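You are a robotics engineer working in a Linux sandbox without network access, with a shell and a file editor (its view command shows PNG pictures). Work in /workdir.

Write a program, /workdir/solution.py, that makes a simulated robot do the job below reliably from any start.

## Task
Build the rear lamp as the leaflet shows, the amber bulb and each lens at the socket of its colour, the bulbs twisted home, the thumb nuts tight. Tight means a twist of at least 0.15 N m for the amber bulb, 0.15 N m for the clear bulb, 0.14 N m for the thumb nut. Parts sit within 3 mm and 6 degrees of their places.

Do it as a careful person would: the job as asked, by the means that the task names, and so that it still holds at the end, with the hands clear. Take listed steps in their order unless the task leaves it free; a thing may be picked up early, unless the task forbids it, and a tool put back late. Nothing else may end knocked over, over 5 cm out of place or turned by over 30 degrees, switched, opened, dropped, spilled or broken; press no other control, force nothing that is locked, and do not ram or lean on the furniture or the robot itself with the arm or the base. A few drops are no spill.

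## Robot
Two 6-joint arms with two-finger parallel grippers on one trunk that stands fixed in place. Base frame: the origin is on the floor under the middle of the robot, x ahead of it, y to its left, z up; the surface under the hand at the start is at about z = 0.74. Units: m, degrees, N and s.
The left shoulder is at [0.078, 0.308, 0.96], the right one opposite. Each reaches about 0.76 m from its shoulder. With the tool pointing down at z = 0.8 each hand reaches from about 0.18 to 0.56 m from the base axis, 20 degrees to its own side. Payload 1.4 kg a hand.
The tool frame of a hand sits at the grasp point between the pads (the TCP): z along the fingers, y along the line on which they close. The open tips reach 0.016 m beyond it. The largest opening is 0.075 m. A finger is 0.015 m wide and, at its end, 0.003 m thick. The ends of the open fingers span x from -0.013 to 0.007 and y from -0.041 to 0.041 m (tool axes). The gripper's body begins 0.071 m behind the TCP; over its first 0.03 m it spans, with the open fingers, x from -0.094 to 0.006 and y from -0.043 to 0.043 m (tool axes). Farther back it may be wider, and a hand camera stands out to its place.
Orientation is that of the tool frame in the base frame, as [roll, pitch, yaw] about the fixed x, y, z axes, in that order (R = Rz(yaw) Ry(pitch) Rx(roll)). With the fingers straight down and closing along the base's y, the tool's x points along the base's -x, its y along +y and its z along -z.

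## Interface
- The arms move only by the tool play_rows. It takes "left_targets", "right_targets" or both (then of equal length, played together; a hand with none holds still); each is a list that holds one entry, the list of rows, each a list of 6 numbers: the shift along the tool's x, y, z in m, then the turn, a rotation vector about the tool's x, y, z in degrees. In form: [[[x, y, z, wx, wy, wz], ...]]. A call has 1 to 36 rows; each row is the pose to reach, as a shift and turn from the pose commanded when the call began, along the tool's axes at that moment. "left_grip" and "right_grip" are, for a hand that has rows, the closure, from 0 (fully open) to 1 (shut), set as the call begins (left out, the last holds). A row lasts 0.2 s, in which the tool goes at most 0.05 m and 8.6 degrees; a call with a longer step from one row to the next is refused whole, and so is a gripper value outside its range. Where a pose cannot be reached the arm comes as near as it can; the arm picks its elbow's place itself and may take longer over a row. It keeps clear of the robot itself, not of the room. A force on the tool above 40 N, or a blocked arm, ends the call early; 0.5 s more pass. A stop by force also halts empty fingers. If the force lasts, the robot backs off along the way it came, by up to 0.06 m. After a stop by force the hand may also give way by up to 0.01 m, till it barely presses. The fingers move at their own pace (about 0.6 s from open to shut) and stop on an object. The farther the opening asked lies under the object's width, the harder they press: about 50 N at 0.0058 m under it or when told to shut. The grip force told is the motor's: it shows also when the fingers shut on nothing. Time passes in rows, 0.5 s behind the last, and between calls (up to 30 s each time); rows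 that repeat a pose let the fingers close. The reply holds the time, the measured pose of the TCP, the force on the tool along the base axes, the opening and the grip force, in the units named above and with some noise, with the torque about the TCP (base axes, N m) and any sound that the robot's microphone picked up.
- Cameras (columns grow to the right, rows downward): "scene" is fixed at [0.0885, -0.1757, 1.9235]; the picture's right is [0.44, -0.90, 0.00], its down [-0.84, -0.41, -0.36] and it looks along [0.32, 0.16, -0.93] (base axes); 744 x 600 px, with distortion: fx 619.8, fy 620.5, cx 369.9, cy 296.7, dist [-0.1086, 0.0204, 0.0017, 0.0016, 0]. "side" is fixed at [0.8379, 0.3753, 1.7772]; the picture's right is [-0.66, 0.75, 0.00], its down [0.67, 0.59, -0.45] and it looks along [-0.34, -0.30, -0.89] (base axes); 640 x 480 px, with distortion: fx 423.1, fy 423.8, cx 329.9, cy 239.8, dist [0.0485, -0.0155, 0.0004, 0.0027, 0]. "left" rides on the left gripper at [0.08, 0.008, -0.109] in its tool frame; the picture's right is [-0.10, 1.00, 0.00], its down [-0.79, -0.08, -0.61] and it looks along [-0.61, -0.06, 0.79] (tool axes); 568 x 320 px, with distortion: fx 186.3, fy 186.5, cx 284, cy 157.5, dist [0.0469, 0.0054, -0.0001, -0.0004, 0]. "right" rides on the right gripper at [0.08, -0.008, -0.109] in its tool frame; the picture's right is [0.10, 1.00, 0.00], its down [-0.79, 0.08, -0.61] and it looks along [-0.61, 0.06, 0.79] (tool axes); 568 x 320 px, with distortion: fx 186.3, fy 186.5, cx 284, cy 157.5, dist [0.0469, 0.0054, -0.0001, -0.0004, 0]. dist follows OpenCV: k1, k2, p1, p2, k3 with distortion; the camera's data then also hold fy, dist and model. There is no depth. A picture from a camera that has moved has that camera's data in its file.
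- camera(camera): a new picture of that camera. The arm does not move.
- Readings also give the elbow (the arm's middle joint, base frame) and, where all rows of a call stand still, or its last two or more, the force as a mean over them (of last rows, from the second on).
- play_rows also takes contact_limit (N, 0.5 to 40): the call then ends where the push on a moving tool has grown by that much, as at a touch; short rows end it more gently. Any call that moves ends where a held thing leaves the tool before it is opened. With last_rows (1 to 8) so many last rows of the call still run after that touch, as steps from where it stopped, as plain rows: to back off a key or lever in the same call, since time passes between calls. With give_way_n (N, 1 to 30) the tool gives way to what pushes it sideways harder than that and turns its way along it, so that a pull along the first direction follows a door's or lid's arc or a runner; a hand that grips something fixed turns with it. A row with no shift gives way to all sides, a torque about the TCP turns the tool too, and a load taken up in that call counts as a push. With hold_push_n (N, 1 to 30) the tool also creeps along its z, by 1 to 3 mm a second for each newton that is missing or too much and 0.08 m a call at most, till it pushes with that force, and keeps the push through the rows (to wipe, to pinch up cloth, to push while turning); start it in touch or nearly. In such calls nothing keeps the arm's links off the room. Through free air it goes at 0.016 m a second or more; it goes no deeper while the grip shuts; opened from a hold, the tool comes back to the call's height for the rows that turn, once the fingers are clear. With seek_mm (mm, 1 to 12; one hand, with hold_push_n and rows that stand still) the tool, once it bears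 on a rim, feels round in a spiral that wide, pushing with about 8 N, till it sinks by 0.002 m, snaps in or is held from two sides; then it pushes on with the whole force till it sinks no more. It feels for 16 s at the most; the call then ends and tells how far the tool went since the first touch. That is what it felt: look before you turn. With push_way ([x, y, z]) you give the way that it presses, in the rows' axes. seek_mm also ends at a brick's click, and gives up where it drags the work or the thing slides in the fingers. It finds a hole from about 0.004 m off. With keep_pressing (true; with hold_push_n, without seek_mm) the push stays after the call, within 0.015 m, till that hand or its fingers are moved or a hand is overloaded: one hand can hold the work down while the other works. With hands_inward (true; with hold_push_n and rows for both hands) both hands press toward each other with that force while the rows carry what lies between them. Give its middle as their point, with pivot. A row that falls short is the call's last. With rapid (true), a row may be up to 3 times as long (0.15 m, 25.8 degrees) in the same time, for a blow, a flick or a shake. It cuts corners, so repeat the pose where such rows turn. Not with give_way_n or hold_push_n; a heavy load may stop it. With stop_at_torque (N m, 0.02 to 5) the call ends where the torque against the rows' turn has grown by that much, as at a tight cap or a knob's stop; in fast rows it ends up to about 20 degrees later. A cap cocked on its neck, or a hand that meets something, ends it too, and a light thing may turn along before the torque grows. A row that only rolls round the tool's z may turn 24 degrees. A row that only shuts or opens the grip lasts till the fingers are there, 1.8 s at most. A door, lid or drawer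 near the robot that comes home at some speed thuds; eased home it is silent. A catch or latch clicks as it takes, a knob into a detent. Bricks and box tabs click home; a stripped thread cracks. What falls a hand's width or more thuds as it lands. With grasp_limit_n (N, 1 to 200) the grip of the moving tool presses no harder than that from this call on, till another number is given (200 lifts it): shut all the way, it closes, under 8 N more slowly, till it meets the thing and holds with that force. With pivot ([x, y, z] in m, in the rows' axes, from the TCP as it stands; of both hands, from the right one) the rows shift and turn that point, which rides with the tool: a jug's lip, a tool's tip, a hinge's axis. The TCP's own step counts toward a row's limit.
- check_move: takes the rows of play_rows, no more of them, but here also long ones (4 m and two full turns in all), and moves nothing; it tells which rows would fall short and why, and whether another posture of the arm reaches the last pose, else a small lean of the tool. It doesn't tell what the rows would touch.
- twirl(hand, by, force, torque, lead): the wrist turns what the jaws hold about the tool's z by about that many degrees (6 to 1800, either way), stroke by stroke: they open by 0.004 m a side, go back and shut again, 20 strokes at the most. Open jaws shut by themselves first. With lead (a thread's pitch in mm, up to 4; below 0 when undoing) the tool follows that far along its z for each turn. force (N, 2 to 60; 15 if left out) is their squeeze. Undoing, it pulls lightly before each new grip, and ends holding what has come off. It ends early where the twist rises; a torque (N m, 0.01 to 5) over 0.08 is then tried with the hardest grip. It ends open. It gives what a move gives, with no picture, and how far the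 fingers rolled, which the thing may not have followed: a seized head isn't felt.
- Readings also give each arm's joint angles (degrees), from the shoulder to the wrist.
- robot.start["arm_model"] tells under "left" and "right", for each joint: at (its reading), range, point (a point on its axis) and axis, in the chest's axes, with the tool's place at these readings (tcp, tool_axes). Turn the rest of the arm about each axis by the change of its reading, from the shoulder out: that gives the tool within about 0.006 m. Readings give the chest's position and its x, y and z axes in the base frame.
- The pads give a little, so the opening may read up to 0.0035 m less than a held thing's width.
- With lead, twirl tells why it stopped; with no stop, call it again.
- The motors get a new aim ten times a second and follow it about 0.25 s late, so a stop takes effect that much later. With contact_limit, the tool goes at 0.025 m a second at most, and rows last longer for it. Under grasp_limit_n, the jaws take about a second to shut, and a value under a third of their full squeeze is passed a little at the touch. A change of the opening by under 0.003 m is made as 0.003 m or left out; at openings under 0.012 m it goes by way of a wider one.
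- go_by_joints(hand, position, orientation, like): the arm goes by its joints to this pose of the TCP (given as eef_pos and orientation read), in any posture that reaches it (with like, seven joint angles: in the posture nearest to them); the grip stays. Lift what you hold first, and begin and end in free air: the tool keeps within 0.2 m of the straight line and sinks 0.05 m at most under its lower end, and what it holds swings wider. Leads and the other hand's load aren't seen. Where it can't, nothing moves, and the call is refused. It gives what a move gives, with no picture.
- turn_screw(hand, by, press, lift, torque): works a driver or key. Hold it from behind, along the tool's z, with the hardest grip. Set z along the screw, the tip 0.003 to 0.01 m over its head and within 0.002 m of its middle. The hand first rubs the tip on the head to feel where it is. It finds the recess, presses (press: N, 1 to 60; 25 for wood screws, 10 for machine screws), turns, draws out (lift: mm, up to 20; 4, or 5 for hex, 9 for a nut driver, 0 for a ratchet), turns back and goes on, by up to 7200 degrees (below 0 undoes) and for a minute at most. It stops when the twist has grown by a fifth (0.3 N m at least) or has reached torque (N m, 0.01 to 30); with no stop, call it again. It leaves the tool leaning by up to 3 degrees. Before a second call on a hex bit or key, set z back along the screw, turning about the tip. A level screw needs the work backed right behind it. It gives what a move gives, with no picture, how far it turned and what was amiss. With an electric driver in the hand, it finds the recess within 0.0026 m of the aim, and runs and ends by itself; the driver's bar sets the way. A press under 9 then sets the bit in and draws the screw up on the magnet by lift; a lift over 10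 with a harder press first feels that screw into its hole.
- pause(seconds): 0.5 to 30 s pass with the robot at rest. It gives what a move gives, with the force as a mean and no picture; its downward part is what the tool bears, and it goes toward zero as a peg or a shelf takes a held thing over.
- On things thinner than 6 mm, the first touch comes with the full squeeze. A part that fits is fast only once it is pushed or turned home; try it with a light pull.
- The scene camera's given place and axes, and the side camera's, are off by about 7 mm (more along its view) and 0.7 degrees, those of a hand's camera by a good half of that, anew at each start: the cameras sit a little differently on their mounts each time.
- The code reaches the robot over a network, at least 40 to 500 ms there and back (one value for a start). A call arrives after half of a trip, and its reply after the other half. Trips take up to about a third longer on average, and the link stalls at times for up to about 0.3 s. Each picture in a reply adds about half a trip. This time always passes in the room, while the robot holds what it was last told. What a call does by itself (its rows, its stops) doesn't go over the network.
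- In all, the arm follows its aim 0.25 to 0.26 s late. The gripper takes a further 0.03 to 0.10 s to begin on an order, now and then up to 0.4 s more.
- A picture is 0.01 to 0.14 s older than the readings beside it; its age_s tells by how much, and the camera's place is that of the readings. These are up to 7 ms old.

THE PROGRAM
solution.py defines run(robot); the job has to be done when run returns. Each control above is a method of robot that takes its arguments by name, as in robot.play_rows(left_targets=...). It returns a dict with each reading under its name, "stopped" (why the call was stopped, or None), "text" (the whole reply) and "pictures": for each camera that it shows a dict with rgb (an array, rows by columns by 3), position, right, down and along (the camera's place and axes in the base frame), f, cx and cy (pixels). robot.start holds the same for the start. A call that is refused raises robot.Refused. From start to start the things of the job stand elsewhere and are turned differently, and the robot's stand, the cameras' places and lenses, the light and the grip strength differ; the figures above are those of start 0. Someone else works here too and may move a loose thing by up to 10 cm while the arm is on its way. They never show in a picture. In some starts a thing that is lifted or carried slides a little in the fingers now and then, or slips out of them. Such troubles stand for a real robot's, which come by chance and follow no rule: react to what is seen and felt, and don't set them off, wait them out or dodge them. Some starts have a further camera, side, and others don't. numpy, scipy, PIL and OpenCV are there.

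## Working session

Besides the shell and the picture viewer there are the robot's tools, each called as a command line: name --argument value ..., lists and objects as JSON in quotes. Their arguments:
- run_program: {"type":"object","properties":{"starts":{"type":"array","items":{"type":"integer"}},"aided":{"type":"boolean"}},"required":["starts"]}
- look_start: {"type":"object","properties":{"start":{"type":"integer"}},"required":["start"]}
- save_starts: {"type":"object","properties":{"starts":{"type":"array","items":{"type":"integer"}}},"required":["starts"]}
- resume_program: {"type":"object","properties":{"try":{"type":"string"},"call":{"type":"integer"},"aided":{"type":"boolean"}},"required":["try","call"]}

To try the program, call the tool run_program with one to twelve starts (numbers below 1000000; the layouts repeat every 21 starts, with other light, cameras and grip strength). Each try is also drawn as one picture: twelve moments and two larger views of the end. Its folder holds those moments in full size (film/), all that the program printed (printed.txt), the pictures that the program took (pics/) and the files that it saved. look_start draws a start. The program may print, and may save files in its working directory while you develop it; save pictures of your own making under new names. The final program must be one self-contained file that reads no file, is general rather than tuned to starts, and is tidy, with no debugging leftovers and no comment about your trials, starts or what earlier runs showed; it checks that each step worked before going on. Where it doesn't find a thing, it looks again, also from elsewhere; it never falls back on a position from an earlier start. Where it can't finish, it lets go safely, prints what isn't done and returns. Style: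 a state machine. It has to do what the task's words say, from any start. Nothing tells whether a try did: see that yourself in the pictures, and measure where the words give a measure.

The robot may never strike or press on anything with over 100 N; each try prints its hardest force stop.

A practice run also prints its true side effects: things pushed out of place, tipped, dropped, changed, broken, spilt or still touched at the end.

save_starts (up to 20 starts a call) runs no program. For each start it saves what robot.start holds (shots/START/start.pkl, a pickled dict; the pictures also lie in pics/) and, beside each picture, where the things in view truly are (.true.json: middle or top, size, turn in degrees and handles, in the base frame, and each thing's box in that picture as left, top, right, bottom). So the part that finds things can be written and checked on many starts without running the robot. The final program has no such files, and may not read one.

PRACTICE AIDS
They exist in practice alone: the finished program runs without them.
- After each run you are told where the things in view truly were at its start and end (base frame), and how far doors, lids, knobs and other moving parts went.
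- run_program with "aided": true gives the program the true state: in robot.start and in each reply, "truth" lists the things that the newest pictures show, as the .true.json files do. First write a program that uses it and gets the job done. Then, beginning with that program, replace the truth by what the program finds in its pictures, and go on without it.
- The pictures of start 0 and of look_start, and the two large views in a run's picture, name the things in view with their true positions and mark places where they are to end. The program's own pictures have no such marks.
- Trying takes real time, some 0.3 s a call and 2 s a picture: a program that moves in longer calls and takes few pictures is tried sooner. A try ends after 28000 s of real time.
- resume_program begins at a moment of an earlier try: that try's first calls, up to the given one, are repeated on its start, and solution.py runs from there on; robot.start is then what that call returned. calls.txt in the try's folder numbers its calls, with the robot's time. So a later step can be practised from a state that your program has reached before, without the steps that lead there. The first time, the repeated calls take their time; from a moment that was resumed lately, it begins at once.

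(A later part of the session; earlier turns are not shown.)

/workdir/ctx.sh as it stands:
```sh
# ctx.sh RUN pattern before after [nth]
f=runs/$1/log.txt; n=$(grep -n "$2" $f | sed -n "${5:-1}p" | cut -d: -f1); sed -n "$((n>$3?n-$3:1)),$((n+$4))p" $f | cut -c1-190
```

```bash
cd /workdir && cat src/p6a_plan.py; cat exp/dev.py
```

```text
# ---------------------------------------------------------------- planning the hands' work

RAISE = rad([0, -10, 0, 10, 0, 0])
FOLDED = rad([0, 5, 95, 80, 0, 0])
UNSTRETCHED = rad([0, 0, 12, 0, 0, 0])
HOPELESS = 18
# The corner of the robot's own deck, and balls about the hand (place in the tool frame, radius) that must clear it.
DECK = np.array([0.154, 0.45, 0.852])
HAND_BALLS = np.array([(-44, 0, -166, 65), (-44, 0, -120, 70), (-44, 50, -85, 60), (-44, -50, -85, 60),
                       (85, 0, -118, 48), (0, 40, 0, 46), (0, -40, 0, 46)]) * MM

# How a part gets from one pose to another: the spin leaves it alike, and the grip is laid on that.
Transfer = collections.namedtuple("Transfer", "cost arm grip spin opening goal")


def posture_cost(arm, T, spare=rad(4)):
    """Grows as the posture for a tool pose, true or as read, nears the end of a joint or the deck; infinite beyond."""
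    q, true = arm.reading_for(T), inverse(arm.hand, T)
    room = np.minimum(np.minimum(q, true) - JOINT_LOW - UNSTRETCHED, JOINT_HIGH - np.maximum(q, true))
    cost = (np.maximum(1 - room / rad(20), 0) ** 2).sum(-1) * 2.5 + 0.05 * q[..., 5] ** 2
    balls = np.swapaxes(T[..., :3, :3] @ HAND_BALLS[:, :3].T + T[..., :3, 3:], -1, -2)
    balls[..., 1] = np.abs(balls[..., 1])
    deck = (norm(np.maximum(balls - DECK, 0), axis=-1) - HAND_BALLS[:, 3]).min(-1)
    return np.where((room.min(-1) > spare) & (deck > -0.01), cost + 4 * ramp(deck, 0.025, -0.01), np.inf)


def sight_slope(arm, T):
    """The upward part of the way from a hand's camera to its fingertips; a flat view tells little of distances."""
    return T[..., 2, :3] @ -unit(arm.mount[:3, 3])


def outward(arm, T):
    return unit((T[..., :3, 3] - ARM_BASE[arm.hand]) * (1, 1, 0))


def clumsiness(arm, T):
    """A cost on tool poses that are bad for fine work: with a flat view, or with no reach to spare."""
    cost = 7 * ramp(sight_slope(arm, T), -0.42, -0.12)
    for spare, weight in ((0.015, 3.5), (0.03, 1.5)):
        farther = T.copy()
        farther[..., :3, 3] += spare * outward(arm, T)
        cost = cost + weight * np.isinf(posture_cost(arm, farther, 0))
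    return cost


class Floor:
    """A map of how far each point of the bench lies from the given sets of points."""
    STEP, CORNER, SIZE = 4 * MM, np.array([0.0, -0.9]), (275, 450)

    def __init__(self, clouds):
        empty = np.ones(self.SIZE, np.uint8)
        for P in clouds:
            cv2.fillConvexPoly(empty, cv2.convexHull(self.cells(P)[:, ::-1].astype(np.int32)), 0)
        self.distance = cv2.distanceTransform(empty, cv2.DIST_L2, 5) * self.STEP

    def cells(self, P):
        return np.clip(np.round((P[..., :2] - self.CORNER) / self.STEP).astype(int), 0, np.array(self.SIZE) - 1)

    def room(self, P):
        i = self.cells(P)
        return self.distance[i[..., 0], i[..., 1]]


class Holds:
    """The least cost of each arm and grip on a part at one pose. Crowding is added only where it comes to matter."""

    def __init__(self, planner, part, T, at_seat=False):
        self.planner, self.T, self.spin = planner, T, {}
        self.opening = part.release if at_seat or planner.lenient else part.opening
        self.poses = T @ part.spins @ np.array([grip.tool for grip in part.grips])[:, None]
        self.strain = np.array([planner.strain(arm, self.poses) + planner.shyness(arm, self.poses)
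                                + (clumsiness(arm, self.poses) if at_seat else 0) for arm in planner.world.arms])
        self.strain[:, [at_seat and grip.by_wall for grip in part.grips]] = np.inf
        self.cost = self.strain.min(-1)

    def work_out(self, hold):
        if hold not in self.spin:
            found = self.planner.roomiest(self.poses[hold[1]], self.strain[hold], self.opening)
            self.cost[hold], self.spin[hold] = found


class Planner:
    """Finds grips and ways that the arms can reach, and that keep clear of all things but the ignored ones.
    Plans keep a margin, which a lenient planner uses up when a part sits in the fingers otherwise than planned."""

    def __init__(self, world, *ignore, lenient=False):
        self.world, self.things, self.lenient = world, world.things(*ignore), lenient
        self.slack, self.spare = (3 * MM, 0.0) if lenient else (0.0, rad(4))
        self.solids = [(shape, inv(A), apply(A, shape.centre), apply(A, shape.cloud)[:, 2].max())
                       for thing in self.things for shape, A in thing.placed()]

    def clearance(self, P, enough=0.02):
        least = min(enough, P[:, 2].min() - BENCH)
        middle = P.mean(0)
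        extent = norm(P - middle, axis=1).max()
        for shape, to_shape, centre, top in self.solids:
            if norm(centre - middle) < extent + shape.radius + least:
                near = P[P[:, 2] < top + least]
                if len(near):
                    least = min(least, shape.distance(apply(to_shape, near)).min())
        return least

    def crowding(self, T, opening):
        """Grows as the gripper at T nears things; infinite if it would touch."""
        cloud = gripper_cloud(round(opening / MM))
        ends = cloud[:, 2] > -0.02
        tips = self.clearance(apply(T, cloud[ends]))
        rest = self.clearance(apply(T, cloud[~ends])) if tips + self.slack > 0.5 * MM else 0
        return np.exp(-tips / (3 * MM)) * 3 + np.exp(-rest / (6 * MM)) * 6 if rest + self.slack > 5 * MM else np.inf

    def strain(self, arm, poses):
        """The cost of coming straight down to each of the tool's poses; a flat view of the fingertips adds to it."""
        cost = np.maximum(*(posture_cost(arm, shift(z=z) @ poses, self.spare) for z in (0, 0.05)))
        cost = cost + 4 * ramp(sight_slope(arm, poses), -0.15, 0.2)
        return np.where(poses[..., 2, 2] < -0.3, cost, np.inf)

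    def shyness(self, arm, poses):
        """A cost on poses like those in which this arm has met with trouble."""
        return sum(3 * np.exp(-(norm(poses[..., :3, 3] - T[:3, 3], axis=-1) / 0.08) ** 2
                              - (norm(poses[..., :3, :3] - T[:3, :3], axis=(-2, -1)) / 0.5) ** 2)
                   for unlucky, T in self.world.mishaps if unlucky is arm)

    def roomiest(self, poses, strain, opening):
        """The least sum of strain and crowding among the tool's poses, and its index."""
        best = (np.inf, 0)
        for i in np.argsort(strain):
            if strain[i] >= min(best[0], HOPELESS):
                break
            best = min(best, (strain[i] + self.crowding(poses[i], opening), i))
        return best

    def cheapest(self, arm, poses, opening):
        return self.roomiest(poses, self.strain(arm, poses) + self.shyness(arm, poses), opening)

    def join(self, part, start, goal, limit):
        """The cheapest way to carry a part between two sets of holds in one grip, or None."""
        while True:
            costs = start.cost + goal.cost + [grip.cost for grip in part.grips]
            hold = np.unravel_index(costs.argmin(), costs.shape)
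            if costs[hold] >= limit:
                return None
            if hold in start.spin and hold in goal.spin:
                arm, grip, spin = self.world.arms[hold[0]], part.grips[hold[1]], part.spins[start.spin[hold]]
                return Transfer(costs[hold], arm, grip, spin, start.opening, goal.T)
            (goal if hold in start.spin else start).work_out(hold)

    def transfer(self, part, goal, limit=HOPELESS):
        return self.join(part, Holds(self, part, part.T), Holds(self, part, goal, at_seat=True), limit)

    def free_spots(self, part, keep_out=()):
        """Places where a part may be put down, each with its cost, handy and roomy ones first."""
        front, right, left = self.world.edges
        P = np.stack(np.meshgrid(np.arange(front + 0.05, 0.66, 0.01), np.arange(right + 0.06, left - 0.06, 0.01)), -1)
        P = P.reshape(-1, 2)
        room = Floor([t.cloud() for t in self.things] + list(keep_out)).room(P) - part.shape.radius
        reach = np.min([norm(P - base[:2], axis=1) for base in ARM_BASE.values()], 0)
        cost = np.where(room > 8 * MM, 5 * np.exp(-room / (15 * MM)), np.inf) + 2 * ramp(P[:, 0] - front, 0.09, 0.04)
        rank, found = cost + 20 * np.maximum(reach - 0.44, 0), []
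        while rank.min() < np.inf and len(found) < 30:
            i = rank.argmin()
            found.append((cost[i], P[i]))
            rank[norm(P - P[i], axis=1) < 0.055] = np.inf
        return found

    def relay(self, part, goal=None, keep_out=(), onward=HOPELESS):
        """The cheapest way to put a part down at a free spot from which it can go on to the goal, or else be righted,
        for less than the cost onward; or None."""
        start, end = Holds(self, part, part.T), goal is not None and Holds(self, part, goal, at_seat=True)
        if not self.join(part, start, start, 2 * HOPELESS) or end and not self.join(part, end, end, 2 * onward):
            return None
        best, limit = None, 2 * HOPELESS
        for cost, (x, y) in self.free_spots(part, keep_out):
            for T in part.set_downs(x, y):
                between, left = Holds(self, part, T), limit - cost - 3 * norm(part.middle()[:2] - (x, y))
                first = self.join(part, start, between, min(left, HOPELESS))
                second = first and self.join(part, between, end or Holds(self, part, part.righted(T)),
                                             min(left - first.cost, onward))
                if second:
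                    best, limit = first, limit - left + first.cost + second.cost
        return best

    def viewpoint(self, point, distance, turn=0.0, arms=None):
        """An arm and a tool pose from which its camera has a good view of a point."""
        options = []
        for arm in arms or self.world.arms:
            towards = heading(point - ARM_BASE[arm.hand])
            for lean, more, share in itertools.product((0, 15, 30, 45), (0, 0.04, 0.1, 0.2), (1, 0.5)):
                T = pose(pointing_down(towards + turn * share, rad(lean), towards), point) @ shift(z=-distance - more)
                options.append((posture_cost(arm, T) + (lean / 35) ** 2 + 40 * more + (1 - share)
                                + 3 * norm(point - ARM_BASE[arm.hand]), arm, T))
        for cost, arm, T in sorted(options, key=lambda option: option[0]):
            if cost < np.inf and self.clearance(apply(T, gripper_cloud(75)), 0.03) >= min(0.03, distance / 4):
                return arm, T
        raise Trouble("there is no good view")

    def stroke(self, part, axis):
        """An arm, a pitch and the yaws between which it can best turn a part about an upright axis."""
        best = (0, None)
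        for pitch, arm in itertools.product((0, 8, 15, 25), self.world.arms):
            yaws = heading(axis[:3, 3] - ARM_BASE[arm.hand]) + rad(np.arange(110, -111, -10))
            poses = np.array([axis @ part.turn_grip(pitch, yaw) for yaw in yaws])
            strain = self.strain(arm, poses)
            able = [s < 1.5 and self.crowding(T, part.turn_opening) < 3 for s, T in zip(strain, poses)]
            for works, run in itertools.groupby(range(len(yaws)), able.__getitem__):
                run = list(run)
                merit = (len(run) - 2) / (1 + pitch / 15) / (1 + strain[run].mean()) if works else 0
                if merit > best[0]:
                    best = merit, (arm, pitch, yaws[run[0]], yaws[run[-1]])
        return best[1]

    def route(self, arm, goal):
        """Postures that lead to the readings goal over all things."""
        cloud = gripper_cloud(round(arm.width / MM))
        if arm.held:
            cloud = np.vstack([cloud, apply(inv(arm.T), arm.held.cloud())])

        def room(q):
            return self.clearance(apply(arm.tool_at(q), cloud), 0.025)

        wanted, tried = min(room(arm.q), room(goal)) - 3 * MM, []
        for k in (0, 0.5, 1, 1.5, 2.2, 3):
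            stops = [np.clip(q + k * RAISE, JOINT_LOW, JOINT_HIGH) for q in (arm.q, goal)] * (k > 0)
            stops = [arm.q] + stops + [goal]
            rooms = [room(a + t * (b - a)) - (wanted if norm(b - a) < 0.5 else max(wanted, 0.02 * np.sin(np.pi * t)))
                     for a, b in itertools.pairwise(stops) for t in np.linspace(0, 1, int(norm(b - a) / 0.07) + 2)]
            tried.append((min(rooms), stops[1:]))
            if min(rooms) >= 0:
                break
        return max(tried, key=lambda way: way[0])[1]


import pickle,sys,types,time,os,traceback
np.set_printoptions(precision=1,suppress=True,linewidth=250)
LOG=open('log.txt','w')
def say(*a): print(*a,file=LOG,flush=True)
sys.modules['sol']=types.ModuleType('sol')
for _k,_v in list(globals().items()):
    if isinstance(_v,type) and _v.__module__ in(__name__,'builtins','__main__') and _k[0]!='_':
        try: _v.__module__='sol'; setattr(sys.modules['sol'],_k,_v)
        except TypeError: pass
class Counting:
    def __init__(s,robot,n=0): s.r,s.n,s.start,s.Refused,s.truth,s.t,s.last=robot,n,robot.start,robot.Refused,[],0,None
    def __getattr__(s,k):
        if k.startswith('_'): raise AttributeError(k)
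        f=getattr(s.r,k)
        def g(**kw):
            s.n+=1; r=f(**kw); s.t=r.get('time_s',s.t); s.last=r
            if k=='camera': s.truth=r.get('truth') or []
            elif JOB[0] and JOB[0].hands.arm:
                h=JOB[0].hands.arm.hand; fr=sys._getframe(1); names=[]
                while fr and len(names)<9: names.append(fr.f_code.co_name); fr=fr.f_back
                PEND.append((s.n,h,[x for x in names if x not in('g','play','follow')][:2]))
            for l in r['text'].split('\n'):
                if 'sound' in l or 'heard' in l or 'out of reach' in l: say('  !!',s.n,l[:160])
            return r
        return g
RB=[None]; JOB=[None]; PEND=[]; TR=open('trace.txt','w')
TN={'housing':'lamp housing','seal':'blue seal','bezel':'chrome bezel','reflector':'reflector bowl'}
def true_of(t):
    c=[u for u in RB[0].truth if u['name']==TN.get(t.name,t.name)]
    return min(c,key=lambda u:norm(u['centre']-t.middle())) if c else None
def terr(t):
    u=true_of(t)
    if not u: return ''
    c=np.array(u['centre'])
    if t.name=='housing': y=rad(u['yaw']); c=c+.007*np.array([np.sin(y),-np.cos(y),0]); c[2]=t.middle()[2]
    return f"e{np.round((t.middle()-c)*1e3).astype(int).tolist()}".replace(' ','')+(f"t{u['tilt']:.0f}/{deg(tilt_of(t.T)):.0f}" if u['tilt'] or tilt_of(t.T)>.03 else '')
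def overlay(view,sets,k=2):
    im=cv2.resize((255*(view.rgb[...,::-1]/255.)**0.75).astype(np.uint8),None,fx=k,fy=k,interpolation=cv2.INTER_CUBIC)
    for pts,col in sets:
        for u in pts: cv2.circle(im,tuple(np.round((u+0.5)*k-0.5).astype(int)),0,col,-1)
    return im
SEEN=[]
def flush():
    if not SEEN: return
    view=SEEN[0][0]; best={}
    for v,t,s,st,at,took in SEEN: best.setdefault(t,[]).append((s,st,at,took))
    o=[]; marks=[]
    for t,l in best.items():
        k=next((e for e in l if e[3]),None); e=k or max(l,key=lambda e:e[0].fit)
        o.append(f"{t.name.replace('reflector','refl').replace('thumb ','')}{'' if k else '?'} {l[0][0].fit:.2f}"+(f">{e[0].fit:.2f}" if e is not l[0] else f"~{max(x[0].fit for x in l[1:]):.2f}" if len(l)>1 else '')+f"/{e[0].length:.0f}{terr(t)}"); marks.append((e[2],(0,255,0) if k else (0,0,255)))
    say(f'  L{view.n}',' | '.join(o)); cv2.imwrite(f'L_{view.n}.jpg',overlay(view,marks),[1,92]); SEEN.clear()
def wrap_(cls,name,after=None,before=None):
    f=getattr(cls,name)
    def g(self,*a,**k):
        if before: before(self,*a,**k)
        r=f(self,*a,**k)
        if after: after(r,self,*a,**k)
        return r
    setattr(cls,name,g)
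def _pic(v,W,eye):
    v.n=RB[0].n
wrap_(World,'picture',_pic,lambda *a:flush())
wrap_(World,'sight',lambda s,W,a,v,t,st=None:SEEN.append([v,t,s,st,Contour(v,t.features(),s.T,[p for u in W.things(t) for p in u.placed()]).at,False]))
def _took(r,W,eye,v,t,s):
    for e in SEEN:
        if e[2] is s: e[5]=True
wrap_(World,'take_in',_took)
wrap_(Arm,'play',None,lambda *a,**k:flush())
def _rd(r,a,reply):
    if PEND and JOB[0]:
        n,h,names=PEND.pop(); PEND.clear(); H=JOB[0].world.housing
        print(n,h[0],*names,'tcp',(a.T[:3,3]-(0,0,BENCH))*1e3,'inH',apply(inv(H.T),(a.held.T if a.held else a.T)[:3,3])*1e3,'lag',deg(a.aim-a.q) if 0 else '','w',round(a.width*1e3,1),a.squeeze,a.force,round(a.moment[2],2),file=TR,flush=True)
wrap_(Arm,'read',_rd)
wrap_(World,'survey',lambda r,W,eye:say('  survey',getattr(eye,'name',None) or eye.hand,np.array(W.edges)*1e3,' | '.join(f"{t.name} {'LOST' if t.status==0 else terr(t)}" for t in W.items if t.status<2)))
def _chk(s,W,a,v,t,st=None):
    if sys._getframe(2).f_code.co_name=='check': say(f"  {'astray' if st else 'seated'} {s.fit:.2f} d{t.distance_to(s.T)*1e3:.1f} {(inv(t.T)@s.T)[:3,3]*1e3} t{deg(tilt_of(inv(t.T)@s.T)):.0f}")
_s=World.sight
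def _sight(W,a,v,t,st=None):
    s=_s(W,a,v,t,st)
    if sys._getframe(1).f_code.co_name=='check': say(f"  {'astray' if st else 'seated'} {s.fit:.2f} d{t.distance_to(s.T)*1e3:.1f} {(inv(t.T)@s.T)[:3,3]*1e3} t{deg(tilt_of(inv(t.T)@s.T)):.0f}")
    return s
World.sight=_sight
wrap_(Hands,'press',lambda r,H,p,pt,off:say('  pressed',off*1e3,r,'h %.1f'%((apply(H._low,TIP)[:,2].min()-apply(p.T,pt)[2])*1e3)))
wrap_(Hands,'rise',None,lambda H,*a:setattr(H,'_low',H.arm.T))
wrap_(Arm,'shut',lambda r,a,f:say(f'  shut {a.width*1e3:.1f} {a.squeeze} z{a.T[2,3]*1e3-740:.0f}'))
def _pick(H,p,w):
    T=p.T@w.spin@w.grip.tool; say(f'  pick {p.name} {p.middle()*1e3} {w.arm.hand} cost {w.cost:.1f} lean {deg(np.arccos(-T[2,2])):.0f} pitch {deg(np.arccos(-w.grip.tool[2,2])):.0f}{' WALL'*w.grip.by_wall} -> {w.goal[:3,3]*1e3}')
wrap_(Hands,'pick_up',None,_pick)
def _uw(r,W,p,o):
    a=p.parent; s=unit((p.T[:3,3]-a.camera(a.errors)[:3,3])); carry=lever(p.T[:3,3]-o.T[:3,3]); cov=W.belief.expected(p.blocks()+[(w,-carry@b) for w,b in o.blocks()])
    say('  unsure',np.sqrt(np.diag(r.T@cov[:2,:2]@r))*1e3,'z %.1f'%(np.sqrt(cov[2,2])*1e3),'major',round(deg(heading(r[:,0]))),'sight',round(deg(heading(s))),round(s[2],2),'tool y',round(deg(heading(a.T[:3,1]))))
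wrap_(World,'unsure_ways',_uw)
wrap_(Hands,'pull',None,lambda H,s,p:say('  pull',s,p*1e3))
wrap_(Hands,'stir',None,lambda H,T,r:say('  stir',gap(T,H.arm.T)[:3]*1e3,H.arm.force))
def _rel(H,T,cov,parent=None):
    p=H.arm.held; say('  release',p.name,'off',(inv(T)@p.T)[:3,3]*1e3,'tilt',round(deg(tilt_of(inv(T)@p.T)),1),'F',H.arm.force)
wrap_(Hands,'let_go',None,_rel)
wrap_(Arm,'settle',lambda r,a,T,*t:say('  settled',gap(T,a.T)[:3]*1e3,RB[0].n-a._n),lambda a,T,*t:setattr(a,'_n',RB[0].n))
TQ=[]
def _fol(r,a,path,free=True):
    if sys._getframe(2).f_code.co_name=='swing':
        if not free or len(path)<3: TQ.append(round(a.moment[2]*100))
def _opn(a,w):
    if TQ: say('  torque',*TQ,'w',round(a.width*1e3,1),'turned',round(JOB[0].item.turned)); TQ.clear()
wrap_(Arm,'follow',_fol); wrap_(Arm,'open',None,_opn)
wrap_(Hands,'turn_home',None,lambda H,p,a,pit,f,l:say('  turn',p.name,a.hand,pit,round(deg(f)),round(deg(l))))
_print=print
def print(*a,**k):
    if 'file' in k: return _print(*a,**k)
    e=sys.exc_info()[1]
    if e is not None and not isinstance(e,Trouble): say('  ** BUG',traceback.format_exc()); _print('BUG',repr(e)[:200])
    flush(); say('  **',*a); a[0].startswith(('The lamp','Not done')) and _print(*a)
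def save(J,state):
    r=RB[0]; eyes=J.world.arms+J.world.cameras
    for e in eyes: e.robot=None
    pickle.dump((J,state.name,r.n),open(f'ck_{r.n}.pkl','wb'))
    for e in eyes: e.robot=r
def upgrade(J):
    w=J.world; b=Belief(); w.__dict__.setdefault('mishaps',[]); J.__dict__.setdefault('fits_left',0); J.__dict__.setdefault('count',0)
    for t in w.items:
        if not isinstance(t,Block):
            f=type(t)(b,t.colour) if hasattr(t,'colour') else type(t)(b); t.shape,t.extras=f.shape,f.extras
            if 'details' in f.__dict__: t.details=f.details
    for t in w.blocks+list(w.rests.values()):
        for sh,_ in t.pieces(): sh.clear=False; sh.seen_from=0; sh.covered=False
def load(robot,path):
    J,state,n=pickle.load(open(path,'rb')); RB[0]=Counting(robot,n)
    for e in J.world.arms+J.world.cameras: e.robot=RB[0]
    for a in J.world.arms: a.aim_known=a.aim_known
    upgrade(J); JOB[0]=J; return J,State[state]
def drive(J,state,until=lambda J,s:False):
    t0=time.time()
    try:
        while state is not State.END and not until(J,state):
            if state is not State.CHOOSE: save(J,state); say(f'{state.name} {J.item.name if J.item else ""} @{RB[0].n} t{RB[0].t:.0f}')
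            state=J.step(state); flush()
    except Exception:
        say(traceback.format_exc()); _print(traceback.format_exc()[-600:])
    say('END',state.name,'calls',RB[0].n,'t',RB[0].t,'real',round(time.time()-t0),'cpu',round(time.process_time()),'setbacks',J.setbacks); _print('setbacks',J.setbacks)
def run(robot):
    RB[0]=Counting(robot); JOB[0]=J=Job(RB[0]); drive(J,State.START,UNTIL)
UNTIL=lambda J,s:RB[0].n>2600 or J.setbacks>14
wrap_(Hands,'leeway',lambda r,H,axis:say('  leeway',axis,'%.1f'%(r*1e3),'inH',apply(inv(H.world.housing.T),H.arm.held.T[:3,3])*1e3))
wrap_(Hands,'withdraw',lambda r,H,p:say('  withdraw',r,H.arm.force))
```

```bash
cd /workdir && sh ctx.sh 092_start236 "held thing left" 14 70
```

```text
TURN clear bulb @651 t1372
  turn clear bulb right 0 134 -86
  L654 housing 0.83/342e[4,6,0]
  L656 housing 0.79/315e[4,6,0]
  shut 23.8 49.3 z60
  torque 4 6 2 13 13 15 17 18 21 40 w 23.8 turned 92
FETCH seal @670 t1398
  pick seal [725.5 295.3 757.4] left cost 13.8 lean 48 pitch 48 -> [413.8 -65.  790.4]
  L675 seal 0.85/769e[-1,11,-1]
  L677 seal 0.85/761e[-2,11,-1]
  settled [ 0.7 -0.7  1.8] 0
  shut 17.2 21.6 z28
  L683 seal 0.96/676e[-1,10,1]t1/1
FIT seal @683 t1420
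  ** fit: the left arm stopped: stopped in row 7 (left hand): the held thing left the tool; the commanded pose is now the measured one
RECOVER seal @684 t1423
  shut 0.0 0.0 z59
SURVEY seal @691 t1430
  survey scene [ 336. -656.  544.] leaflet  | seal e[0,12,0] | reflector block  | bulb block 
INSPECT seal @693 t1436
  L697 seal 1.00/339e[-1,10,0]
FETCH seal @697 t1444
  pick seal [693.5 222.3 758. ] left cost 9.9 lean 39 pitch 39 -> [413.8 -65.1 790.4]
  L701 seal 0.98/761e[0,9,0]
  L703 seal 0.95/760e[-1,9,0]
  settled [0.8 1.1 0.3] 3
  shut 17.5 21.1 z28
  L712 seal 0.96/690e[0,9,1]t1/1
FIT seal @712 t1465
  L714 housing 0.73~0.72/410e[3,6,0] | seal 0.97/699e[3,6,1]t2/1
  unsure [0.8 0.8] z 0.3 major 17 sight 14 -0.35 tool y 92
  settled [ 0.5 -0.   1.4] 0
  L716 housing 0.69/357e[3,5,0] | seal 0.97/699e[3,6,1]t1/0
  release seal off [-0.3 -0.6 16.6] tilt 0.5 F [0.2 1.  1.7]
CHECK seal @719 t1479
  seated 0.92 d1.8 [0.7 0.9 0.6] t0
  astray 0.95 d4.1 [-0.5  0.3 -1.2] t2
  L722 housing 0.56~0.61/289e[4,6,0] | seal? 0.92>0.95/298e[5,7,0]
  L727 housing? 0.61/347e[4,6,0]
  pressed [-0.3 -0.5 -0.9] True h -0.7
  L733 housing 0.71/407e[3,6,0]
  pressed [0. 0. 0.] True h -0.0
CHECK seal @737 t1520
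  seated 0.92 d1.7 [0.2 0.9 0.7] t0
  astray 0.93 d2.3 [0.1 0.8 0.3] t2
  L740 housing 0.64~0.64/269e[3,5,0] | seal 0.92~0.93/304e[3,6,1]
FETCH red lens @740 t1523
  pick clear lens [ 554.8 -252.8  760.2] right cost 0.8 lean 10 pitch 10 -> [ 414.8 -139.9  775.3]
  L745 bezel 0.86/217e[7,9,-1] | nut 1.00/64e[8,7,0] | clear lens 0.80/152e[6,7,1]
  L747 bezel 0.90/194e[7,9,-1] | nut 0.98/93e[8,7,0] | clear lens 0.69~0.80/158e[6,7,1]
  settled [-1.   0.6 -1.4] 3
  shut 57.8 21.7 z25
  L756 clear lens 0.81/105e[7,7,3]t1/4
FIT clear lens @756 t1554
  L758 housing 0.85/105e[3,7,0] | clear lens 0.86/102e[4,6,2]t3/1
  unsure [0.9 0.8] z 0.5 major -40 sight -65 -0.72 tool y 22
  L760 housing 0.73/106e[3,7,0] | clear lens 0.82/106e[4,7,2]t3/1
  settled [-0.4  0.3 -0.5] 5
  release clear lens off [ 0.5 -0.2  4.2] tilt 0.6 F [ 0.2 -0.8  3.9]
CHECK clear lens @768 t1579
  seated 0.79 d2.1 [-0.4 -1.1  0.6] t1
  astray 0.85 d4.8 [-0.9 -0.1  2. ] t5
  L771 bezel? 0.70/154e[8,9,-1] | housing 0.86/148e[2,6,0] | clear lens 0.79~0.85/151e[4,6,1]
FETCH red lens @771 t1584
  pick red lens [ 425.3 -444.   759. ] right cost 0.9 lean 0 pitch 0 -> [412.1 -65.5 775.3]
  L773 nut 1.00/46e[8,6,0] | nut 1.00/24e[8,7,0] | red lens 0.83/157e[9,5,0]
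  L775 nut 1.00/54e[8,6,0] | nut 1.00/27e[8,7,0] | red lens 0.81/179e[10,5,0]
  settled [-0.6  0.5 -0.5] 4
  shut 57.4 23.3 z26
  L784 red lens 0.81/120e[8,4,0]
FIT red lens @784 t1605
  L786 housing 0.87/336e[2,6,0] | red lens 0.89/122e[4,6,0]t1/1
  unsure [0.8 0.8] z 0.6 major 16 sight 19 -0.87 tool y 103
  L788 housing 0.86/369e[2,6,0] | red lens 0.83/122e[4,7,0]
  settled [-2.6 -0.5 -2.3] 5
  stir [0.2 1.4 5.8] [1.4 0.  4. ]
  release red lens off [-0.5  0.   1.3] tilt 0.8 F [ 3.1  2.2 -1.7]
CHECK red lens @797 t1634
  seated 0.86 d0.8 [ 0.2  0.5 -0. ] t1
  astray 0.88 d3.5 [-0.1  0.9 -0.3] t5
  L800 housing 0.81/190e[2,5,0] | red lens 0.86~0.88/150e[4,6,0]
FETCH amber lens @800 t1636
  pick amber lens [ 473.  -527.9  759. ] right cost 0.9 lean 5 pitch 5 -> [409.4   8.1 775.5]
  L802 nut 0.95/78e[8,7,0] | amber lens 0.85/163e[11,6,0]
  L804 nut 0.83/86e[8,7,0] | amber lens 0.81/167e[11,6,0]
```

```bash
cd /workdir && sh ctx.sh 092_start240 "held thing left" 12 50
```

```text
  L354 housing 0.79~0.79/532e[1,1,0]
  L356 housing 0.75/572e[2,1,0]
  shut 23.9 50.2 z60
  torque 8 8 11 9 17 20 23 63 w 23.9 turned 94
FETCH seal @368 t753
  pick seal [709.6 340.7 758. ] left cost 9.4 lean 42 pitch 42 -> [437.6  15.6 790.5]
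  L372 seal 0.99/783e[0,1,0]
  L374 seal 0.98/756e[-1,1,0]
  settled [0.3 1.  0.7] 0
  shut 19.0 21.0 z28
  L379 seal 0.95/680e[0,2,3]t1/1
FIT seal @379 t769
  ** fit: the left arm stopped: stopped in row 7 (left hand): the held thing left the tool; the commanded pose is now the measured one
RECOVER seal @380 t772
  shut 0.0 39.1 z76
SURVEY seal @384 t777
  survey scene [ 384. -612.  586.] leaflet  | seal e[0,3,0] | reflector block  | bulb block 
INSPECT seal @386 t785
  L390 seal 1.00/387e[-1,0,0]
FETCH seal @390 t793
  pick seal [685.4 272.7 757.9] left cost 6.9 lean 36 pitch 36 -> [437.5  15.7 790.5]
  L394 seal 1.00/783e[0,0,0]
  L396 seal 0.99/714e[-1,1,0]
  settled [-0.8  0.6  0.7] 0
  shut 19.5 24.1 z29
  L401 seal 0.98/701e[0,1,2]t1/1
FIT seal @401 t807
  L403 housing 0.80/476e[0,0,0] | seal 0.96/714e[1,0,0]t4/4
  unsure [0.8 0.8] z 0.3 major 12 sight -14 -0.35 tool y 95
  L405 housing 0.75/383e[0,0,0] | seal 0.96/715e[1,0,0]t1/1
  settled [ 0.6 -0.1  0.4] 4
  release seal off [ 0.   0.2 17.5] tilt 0.1 F [0.  1.  2.6]
CHECK seal @412 t830
  seated 0.87 d1.2 [ 0.7  0.6 -0.1] t0
  astray 0.91 d4.8 [ 0.1 -0.3 -2.6] t2
  L415 housing 0.71~0.45/274e[0,1,0] | seal? 0.87>0.91/298e[1,1,0]
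  L420 housing? 0.69/414e[0,1,0] | nut 1.00/57e[1,0,0]
  ** check: the left arm stopped: stopped in row 9 (left hand): the force on the tool passed its limit at 40 N (the readings are from after the stop); the commanded pose is now the measured 
RECOVER seal @421 t846
SURVEY seal @424 t850
INSPECT housing @424 t850
  L427 housing 0.65~0.51/324e[1,0,0]
CHECK seal @427 t854
  seated 0.80 d1.2 [ 0.3  0.8 -0.3] t0
  astray 0.81 d9.8 [-0.3  2.1  3.7] t6
  L429 housing 0.69~0.48/295e[0,1,0] | seal? 0.80>0.81/329e[1,2,0]
  L434 housing? 0.63/494e[0,1,0]
  pressed [-2.1 -0.6  4.2] True h 0.2
  L440 housing 0.72/327e[0,0,0]
  pressed [0. 0. 0.] True h 0.3
CHECK seal @444 t893
  seated 0.82 d1.2 [0.2 0.7 0. ] t0
  astray 0.80 d12.0 [0.5 2.6 5.6] t6
  L447 housing 0.72~0.45/270e[1,1,0] | seal 0.82~0.80/310e[1,2,0]
FETCH red lens @447 t897
  pick clear lens [ 548.3 -364.8  759.1] right cost 0.9 lean 10 pitch 10 -> [445.1 -58.7 775.4]
  L452 bezel 0.95/86e[3,1,-2]t0/3 | red lens 0.85/137e[1,0,0] | amber lens 0.77/167e[1,0,0] | clear lens 0.68~0.76/149e[2,1,0]
  L454 red lens 0.84/146e[2,0,0] | amber lens 0.75/163e[1,0,0] | clear lens 0.74~0.81/155e[3,0,0]
  settled [-0.5 -1.7 -0.6] 2
  shut 58.0 22.2 z27
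  L461 clear lens 0.87/105e[2,-1,1]t2/5
FIT clear lens @461 t925
  L463 housing 0.91/215e[-1,1,0] | clear lens 0.84/110e[0,1,1]t3/3
```

```bash
cd /workdir && grep -E "^(41[6-9]|42[0-4]|43[0-9]) " runs/092_start240/trace.txt | cut -c1-200; ls runs/092_start240 | grep -v -E "^L_|^ck_"; tail -5 runs/092_start240/printed.txt; grep -E "^42[01]\b" runs/092_start240/calls.txt | cut -c1-400
```

```text
416 l open go tcp [412.5  30.5 140.8] inH [ 18.2  23.  140.3] lag  w 49.9 0.0 [-1.2  0.8  0.5] 0.04
417 l open go tcp [412.5  30.5 140.8] inH [ 18.2  23.  140.3] lag  w 26.0 0.0 [ 0.5  0.1 -0.4] 0.01
418 l open go tcp [412.5  30.5 140.9] inH [ 18.2  23.  140.4] lag  w 3.9 0.0 [-0.2 -1.  -0.2] -0.02
419 l travel go tcp [440.5 -22.2  85.3] inH [-37.    0.4  84.9] lag  w 0.0 28.9 [-4.4  3.3  0.3] -0.05
421 l glide press tcp [443.8 -24.6  53.1] inH [-39.8  -2.5  52.7] lag  w 0.0 0.1 [-0.1  0.6  0.6] 0.0
422 l resync open tcp [443.4 -24.   52.6] inH [-39.2  -2.2  52.2] lag  w 0.0 0.0 [0.1 0.3 0.2] 0.0
423 l open recover tcp [442.8 -23.   52.5] inH [-38.1  -1.7  52.1] lag  w 13.8 0.1 [-1.7  1.7  0. ] 0.01
424 l glide rise tcp [441.7 -22.   99.5] inH [-37.   -0.7  99. ] lag  w 14.0 0.0 [-0.1  1.5 -1.6] 0.01
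430 l open go tcp [413.6  33.3 138.3] inH [ 20.6  21.8 137.8] lag  w 60.1 0.1 [-0.7  0.7 -0.8] 0.01
431 l open go tcp [413.6  33.3 138.3] inH [ 20.6  21.8 137.8] lag  w 35.1 0.1 [-1.5  0.7 -0.3] 0.02
432 l open go tcp [413.6  33.3 138.4] inH [ 20.7  21.8 137.9] lag  w 15.1 0.1 [-1.6  0.5 -0.8] 0.04
433 l travel go tcp [430.2  49.2  88.5] inH [34.7  3.7 88. ] lag  w 0.0 27.5 [-7.3  2.9  0.6] -0.08
435 l glide press tcp [433.1  48.8  49.8] inH [34.1  0.9 49.3] lag  w 0.0 27.5 [ 0.3 -1.1  2.2] -0.04
436 l slide press tcp [433.2  48.1  48.9] inH [33.3  0.9 48.3] lag  w 0.0 27.4 [ 5.  -3.4  0.1] 0.11
437 l glide press tcp [432.9  48.4  48.8] inH [33.7  1.1 48.3] lag  w 0.0 27.1 [ 3.5 -3.6  4.4] 0.05
438 l glide rise tcp [433.1  52.2  94.9] inH [37.5  0.5 94.3] lag  w 0.0 27.4 [ 0.1 -0.8 -3. ] 0.05
439 l travel go tcp [434.2 -22.8  82.2] inH [-37.3   7.2  81.7] lag  w 0.0 27.4 [-3.3  3.4  1.7] -0.02
calls.txt
film
film.png
log.txt
pics
printed.txt
solution.py
trace.txt
The lamp is built.
setbacks 3
420 842.6 s camera
421 846.0 s play_rows
```

```bash
cd /workdir && sh ctx.sh 092_start236 "no way to bring" 75 40
```

```text
  L703 seal 0.95/760e[-1,9,0]
  settled [0.8 1.1 0.3] 3
  shut 17.5 21.1 z28
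  L712 seal 0.96/690e[0,9,1]t1/1
FIT seal @712 t1465
  L714 housing 0.73~0.72/410e[3,6,0] | seal 0.97/699e[3,6,1]t2/1
  unsure [0.8 0.8] z 0.3 major 17 sight 14 -0.35 tool y 92
  settled [ 0.5 -0.   1.4] 0
  L716 housing 0.69/357e[3,5,0] | seal 0.97/699e[3,6,1]t1/0
  release seal off [-0.3 -0.6 16.6] tilt 0.5 F [0.2 1.  1.7]
CHECK seal @719 t1479
  seated 0.92 d1.8 [0.7 0.9 0.6] t0
  astray 0.95 d4.1 [-0.5  0.3 -1.2] t2
  L722 housing 0.56~0.61/289e[4,6,0] | seal? 0.92>0.95/298e[5,7,0]
  L727 housing? 0.61/347e[4,6,0]
  pressed [-0.3 -0.5 -0.9] True h -0.7
  L733 housing 0.71/407e[3,6,0]
  pressed [0. 0. 0.] True h -0.0
CHECK seal @737 t1520
  seated 0.92 d1.7 [0.2 0.9 0.7] t0
  astray 0.93 d2.3 [0.1 0.8 0.3] t2
  L740 housing 0.64~0.64/269e[3,5,0] | seal 0.92~0.93/304e[3,6,1]
FETCH red lens @740 t1523
  pick clear lens [ 554.8 -252.8  760.2] right cost 0.8 lean 10 pitch 10 -> [ 414.8 -139.9  775.3]
  L745 bezel 0.86/217e[7,9,-1] | nut 1.00/64e[8,7,0] | clear lens 0.80/152e[6,7,1]
  L747 bezel 0.90/194e[7,9,-1] | nut 0.98/93e[8,7,0] | clear lens 0.69~0.80/158e[6,7,1]
  settled [-1.   0.6 -1.4] 3
  shut 57.8 21.7 z25
  L756 clear lens 0.81/105e[7,7,3]t1/4
FIT clear lens @756 t1554
  L758 housing 0.85/105e[3,7,0] | clear lens 0.86/102e[4,6,2]t3/1
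  unsure [0.9 0.8] z 0.5 major -40 sight -65 -0.72 tool y 22
  L760 housing 0.73/106e[3,7,0] | clear lens 0.82/106e[4,7,2]t3/1
  settled [-0.4  0.3 -0.5] 5
  release clear lens off [ 0.5 -0.2  4.2] tilt 0.6 F [ 0.2 -0.8  3.9]
CHECK clear lens @768 t1579
  seated 0.79 d2.1 [-0.4 -1.1  0.6] t1
  astray 0.85 d4.8 [-0.9 -0.1  2. ] t5
  L771 bezel? 0.70/154e[8,9,-1] | housing 0.86/148e[2,6,0] | clear lens 0.79~0.85/151e[4,6,1]
FETCH red lens @771 t1584
  pick red lens [ 425.3 -444.   759. ] right cost 0.9 lean 0 pitch 0 -> [412.1 -65.5 775.3]
  L773 nut 1.00/46e[8,6,0] | nut 1.00/24e[8,7,0] | red lens 0.83/157e[9,5,0]
  L775 nut 1.00/54e[8,6,0] | nut 1.00/27e[8,7,0] | red lens 0.81/179e[10,5,0]
  settled [-0.6  0.5 -0.5] 4
  shut 57.4 23.3 z26
  L784 red lens 0.81/120e[8,4,0]
FIT red lens @784 t1605
  L786 housing 0.87/336e[2,6,0] | red lens 0.89/122e[4,6,0]t1/1
  unsure [0.8 0.8] z 0.6 major 16 sight 19 -0.87 tool y 103
  L788 housing 0.86/369e[2,6,0] | red lens 0.83/122e[4,7,0]
  settled [-2.6 -0.5 -2.3] 5
  stir [0.2 1.4 5.8] [1.4 0.  4. ]
  release red lens off [-0.5  0.   1.3] tilt 0.8 F [ 3.1  2.2 -1.7]
CHECK red lens @797 t1634
  seated 0.86 d0.8 [ 0.2  0.5 -0. ] t1
  astray 0.88 d3.5 [-0.1  0.9 -0.3] t5
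  L800 housing 0.81/190e[2,5,0] | red lens 0.86~0.88/150e[4,6,0]
FETCH amber lens @800 t1636
  pick amber lens [ 473.  -527.9  759. ] right cost 0.9 lean 5 pitch 5 -> [409.4   8.1 775.5]
  L802 nut 0.95/78e[8,7,0] | amber lens 0.85/163e[11,6,0]
  L804 nut 0.83/86e[8,7,0] | amber lens 0.81/167e[11,6,0]
  settled [ 0.  -1.  -1.8] 0
  shut 58.1 23.9 z25
  L809 amber lens 0.87/111e[10,5,1]t1/1
FIT amber lens @809 t1649
  L811 housing 0.82/301e[2,5,0] | amber lens 0.79/115e[2,5,-2]t0/2
  unsure [0.9 0.8] z 0.6 major 12 sight 25 -0.83 tool y 112
  L813 housing 0.81/304e[2,5,0] | amber lens 0.85/116e[2,7,-1]t2/1
  settled [-3.3  0.8 -1.1] 5
  release amber lens off [1.9 1.9 2. ] tilt 0.6 F [0.2 0.3 1.7]
CHECK amber lens @821 t1676
  seated 0.86 d1.1 [0.9 0.5 0.2] t0
  astray 0.86 d1.1 [1.  0.4 0.1] t0
  L824 housing 0.88/246e[2,6,0] | amber lens 0.86~0.86/127e[2,7,1]
FETCH bezel @824 t1679
  ** fetch: there is no way to bring the bezel to its seat
RECOVER bezel @824 t1679
SURVEY bezel @826 t1682
INSPECT housing @826 t1682
  L828 housing 0.85~0.85/312e[3,4,0]
INSPECT bezel @828 t1684
  L830 bezel 0.83~0.85/348e[7,9,-1]
HAUL bezel @830 t1688
  L835 bezel 0.95/358e[7,9,-1]
  L842 bezel 0.27>0.67/577e[11,9,-1]t18/14
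HAUL bezel @842 t1706
FETCH bezel @842 t1706
  pick bezel [ 614.8 -375.8  754.1] right cost 3.6 lean 26 pitch 12 -> [413.7 -66.7 808.3]
  L846 bezel 0.70~0.73/701e[10,8,-1]t18/14
  L848 bezel 0.60~0.63/563e[10,8,-1]t18/14
  settled [-0.   1.8 -2.5] 2
  shut 15.8 36.6 z16
  L855 bezel 0.90/425e[10,9,-1]t17/15
FIT bezel @855 t1727
  L857 housing 0.88/348e[4,5,0] | bezel 0.64/458e[4,6,-2]t1/1
  unsure [0.8 0.8] z 0.3 major 26 sight 27 -0.68 tool y 92
  L859 housing 0.88/380e[4,5,0] | bezel 0.76/461e[4,6,-2]t1/0
  settled [-1.2  0.7 -1.2] 5
  release bezel off [ 1.2  0.2 32. ] tilt 0.4 F [-0.6 -0.3  0.4]
CHECK bezel @867 t1752
  seated 0.81 d2.0 [-0.2  1.3 -0.4] t0
  astray 0.83 d2.7 [ 0.1  0.7 -1.2] t2
  L870 housing 0.81/217e[3,6,0] | bezel? 0.81>0.83/359e[4,6,0]
  L874 housing 0.82/236e[3,6,0]
  pressed [0. 0. 0.] True h -3.4
  L880 housing 0.84/292e[3,5,0] | nut 0.82/96e[8,7,0]
  pressed [0. 0. 0.] True h -1.6
CHECK bezel @884 t1792
  seated 0.83 d1.2 [-0.3  0.6 -0.8] t0
  astray 0.83 d2.7 [-0.3  0.  -1.8] t1
  L887 housing 0.82/205e[3,6,0] | bezel 0.83~0.83/354e[2,6,0]
FETCH thumb nut @887 t1795
  pick thumb nut [ 513.9 -358.2  746.7] right cost 1.4 lean 0 pitch 0 -> [ 417.  -203.3  791.2]
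  L890 nut 1.00/51e[8,6,0] | nut 0.97/37e[8,7,0]
  L892 nut 1.00/57e[8,6,0] | nut 0.98/47e[8,7,0]
  settled [ 0.8  0.3 -0.4] 3
```

```bash
cd /workdir && grep -n -E "^[A-Z]+ |survey|\*\*" runs/092_start236/log.txt | cut -c1-150 | head -90
```

```text
1:START  @0 t0
2:CALIBRATE  @6 t11
3:  survey scene [ 336. -670.  536.] leaflet  | housing e[5,-4,0] | seal e[3,1,0] | bezel e[9,-6,0] | reflector block  | bulb block  | red lens e[4,-6
12:  survey scene [ 334. -666.  538.] leaflet  | housing e[1,-1,0] | seal e[1,2,0] | bezel e[2,-3,0] | reflector block  | bulb block  | red lens e[-1,
13:SURVEY  @28 t60
14:INSPECT housing @28 t60
16:INSPECT clear lens @31 t67
18:INSPECT red lens @33 t69
20:INSPECT amber lens @35 t72
22:INSPECT bezel @37 t74
24:INSPECT reflector @39 t77
26:INSPECT clear bulb @43 t89
28:INSPECT amber bulb @45 t96
30:INSPECT clear bulb @47 t102
34:SURVEY clear bulb @53 t118
35:  survey scene [ 334. -662.  540.] leaflet  | seal e[0,3,0] | reflector block  | bulb block  | reflector e[0,8,0] | reflector e[-1,8,0] | clear bul
36:  survey side [ 334. -662.  540.] leaflet  | seal e[0,3,0] | reflector block  | bulb block  | reflector e[0,8,0] | reflector e[-1,8,0] | clear bulb
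37:  survey left [ 334. -662.  540.] leaflet  | seal e[0,3,0] | reflector block e[-2,8,-3] | bulb block e[1,5,0] | reflector e[0,8,0] | reflector e[-1
38:  survey left [ 334. -662.  540.] leaflet  | seal e[0,3,0] | reflector block e[-2,8,-3] | bulb block e[1,5,0] | reflector e[0,8,0] | reflector e[-1
40:  survey left [ 334. -662.  540.] leaflet  | seal e[0,2,0] | reflector block e[-2,7,-3] | bulb block e[1,5,0] | reflector e[0,8,0] | reflector e[0,
42:  survey left [ 334. -662.  540.] leaflet  | seal e[-1,2,0] | reflector block e[-2,7,-3] | bulb block e[1,5,0] | reflector e[0,8,0] | reflector e[-
43:INSPECT seal @69 t146
45:INSPECT reflector @71 t149
47:INSPECT reflector @73 t152
49:INSPECT clear bulb @75 t156
53:SURVEY clear bulb @83 t180
54:  survey scene [ 334. -662.  536.] leaflet  | reflector block  | bulb block  | clear bulb LOST
55:  survey side [ 334. -662.  536.] leaflet  | reflector block  | bulb block  | clear bulb LOST
56:  survey left [ 334. -662.  536.] leaflet  | reflector block e[-3,4,-3] | bulb block e[1,2,0] | clear bulb LOST
58:  survey left [ 334. -662.  536.] leaflet  | reflector block e[-3,4,-3] | bulb block e[1,2,0] | clear bulb LOST
60:  survey left [ 334. -662.  536.] leaflet  | reflector block e[-3,4,-3] | bulb block e[1,2,0] | clear bulb LOST
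62:  survey left [ 334. -662.  536.] leaflet  | reflector block e[-3,4,-3] | bulb block e[1,2,0] | clear bulb e[435,-798,0]t82/82
63:INSPECT clear bulb @99 t205
67:SURVEY clear bulb @107 t228
68:  survey scene [ 334. -662.  536.] leaflet  | reflector block  | bulb block  | clear bulb LOST
69:  survey side [ 334. -662.  536.] leaflet  | reflector block  | bulb block  | clear bulb LOST
70:  survey left [ 334. -662.  536.] leaflet  | reflector block e[-3,4,-3] | bulb block e[1,2,0] | clear bulb LOST
72:  survey left [ 334. -662.  536.] leaflet  | reflector block e[-3,4,-3] | bulb block e[1,2,0] | clear bulb LOST
74:  survey left [ 334. -662.  536.] leaflet  | reflector block e[-3,4,-3] | bulb block e[1,2,0] | clear bulb LOST
76:  survey left [ 334. -662.  536.] leaflet  | reflector block e[-3,4,-3] | bulb block e[1,2,0] | clear bulb e[233,-796,0]t82/82
77:INSPECT clear bulb @123 t251
81:SURVEY clear bulb @131 t275
82:INSPECT clear bulb @131 t275
84:HAUL reflector @135 t288
87:HAUL reflector @145 t308
90:HAUL reflector @155 t323
100:HAUL reflector @173 t354
104:INSPECT housing @185 t377
106:HAUL reflector @188 t380
110:INSPECT housing @200 t402
112:HAUL reflector @203 t405
113:FETCH reflector @203 t405
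120:FIT reflector @215 t431
126:CHECK reflector @228 t461
130:FETCH reflector @231 t464
137:FIT reflector @241 t484
143:CHECK reflector @252 t509
147:FETCH reflector @255 t512
151:  ** fetch: the reflector is not where it was
152:RECOVER reflector @261 t531
153:SURVEY reflector @262 t532
154:INSPECT reflector @262 t532
158:SURVEY reflector @268 t548
159:  survey scene [ 336. -656.  542.] leaflet  | reflector block  | bulb block  | reflector LOST
160:  survey side [ 336. -656.  542.] leaflet  | reflector block  | bulb block  | reflector LOST
161:  survey left [ 336. -656.  542.] leaflet  | reflector block e[28,8,-3] | bulb block e[1,7,0] | reflector e[-150,150,-5]t61/0
162:INSPECT reflector @275 t565
166:SURVEY reflector @281 t584
167:  survey scene [ 336. -656.  542.] leaflet  | reflector block  | bulb block  | reflector LOST
168:  survey side [ 336. -656.  542.] leaflet  | reflector block  | bulb block  | reflector LOST
169:  survey left [ 336. -656.  542.] leaflet  | reflector block e[28,8,-3] | bulb block e[1,7,0] | reflector LOST
171:  survey left [ 336. -656.  542.] leaflet  | reflector block e[28,8,-3] | bulb block e[1,7,0] | reflector LOST
173:  survey left [ 336. -656.  542.] leaflet  | reflector block e[28,8,-3] | bulb block e[1,7,0] | reflector LOST
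175:  survey left [ 336. -656.  542.] leaflet  | reflector block e[28,8,-3] | bulb block e[1,7,0] | reflector LOST
177:  survey right [ 336. -656.  542.] leaflet  | reflector block  | bulb block  | reflector LOST
179:  survey right [ 336. -656.  542.] leaflet e[-83,-3,-132] | reflector block  | bulb block  | reflector e[-16,-36,-5]t61/0
180:INSPECT reflector @305 t623
184:SURVEY reflector @313 t644
185:  survey scene [ 336. -656.  542.] leaflet  | reflector block  | bulb block  | reflector LOST
186:  survey side [ 336. -656.  542.] leaflet  | reflector block  | bulb block  | reflector LOST
187:  survey left [ 336. -656.  542.] leaflet  | reflector block e[28,9,-3] | bulb block e[1,7,0] | reflector LOST
189:  survey left [ 336. -656.  542.] leaflet  | reflector block e[28,9,-3] | bulb block e[1,7,0] | reflector LOST
191:  survey left [ 336. -656.  542.] leaflet  | reflector block e[28,9,-3] | bulb block e[1,7,0] | reflector LOST
193:  survey left [ 336. -656.  542.] leaflet  | reflector block e[28,9,-3] | bulb block e[1,7,0] | reflector LOST
195:  survey right [ 336. -656.  542.] leaflet  | reflector block  | bulb block  | reflector LOST
197:  survey right [ 336. -656.  542.] leaflet e[-83,-3,-132] | reflector block  | bulb block  | reflector LOST
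199:  survey right [ 336. -656.  542.] leaflet  | reflector block  | bulb block  | reflector LOST
201:  survey right [ 336. -656.  542.] leaflet  | reflector block  | bulb block  | reflector LOST
202:SURVEY reflector @343 t685
203:  survey scene [ 336. -656.  542.] leaflet  | reflector block  | bulb block  | reflector e[8,0,-5]t61/0
```

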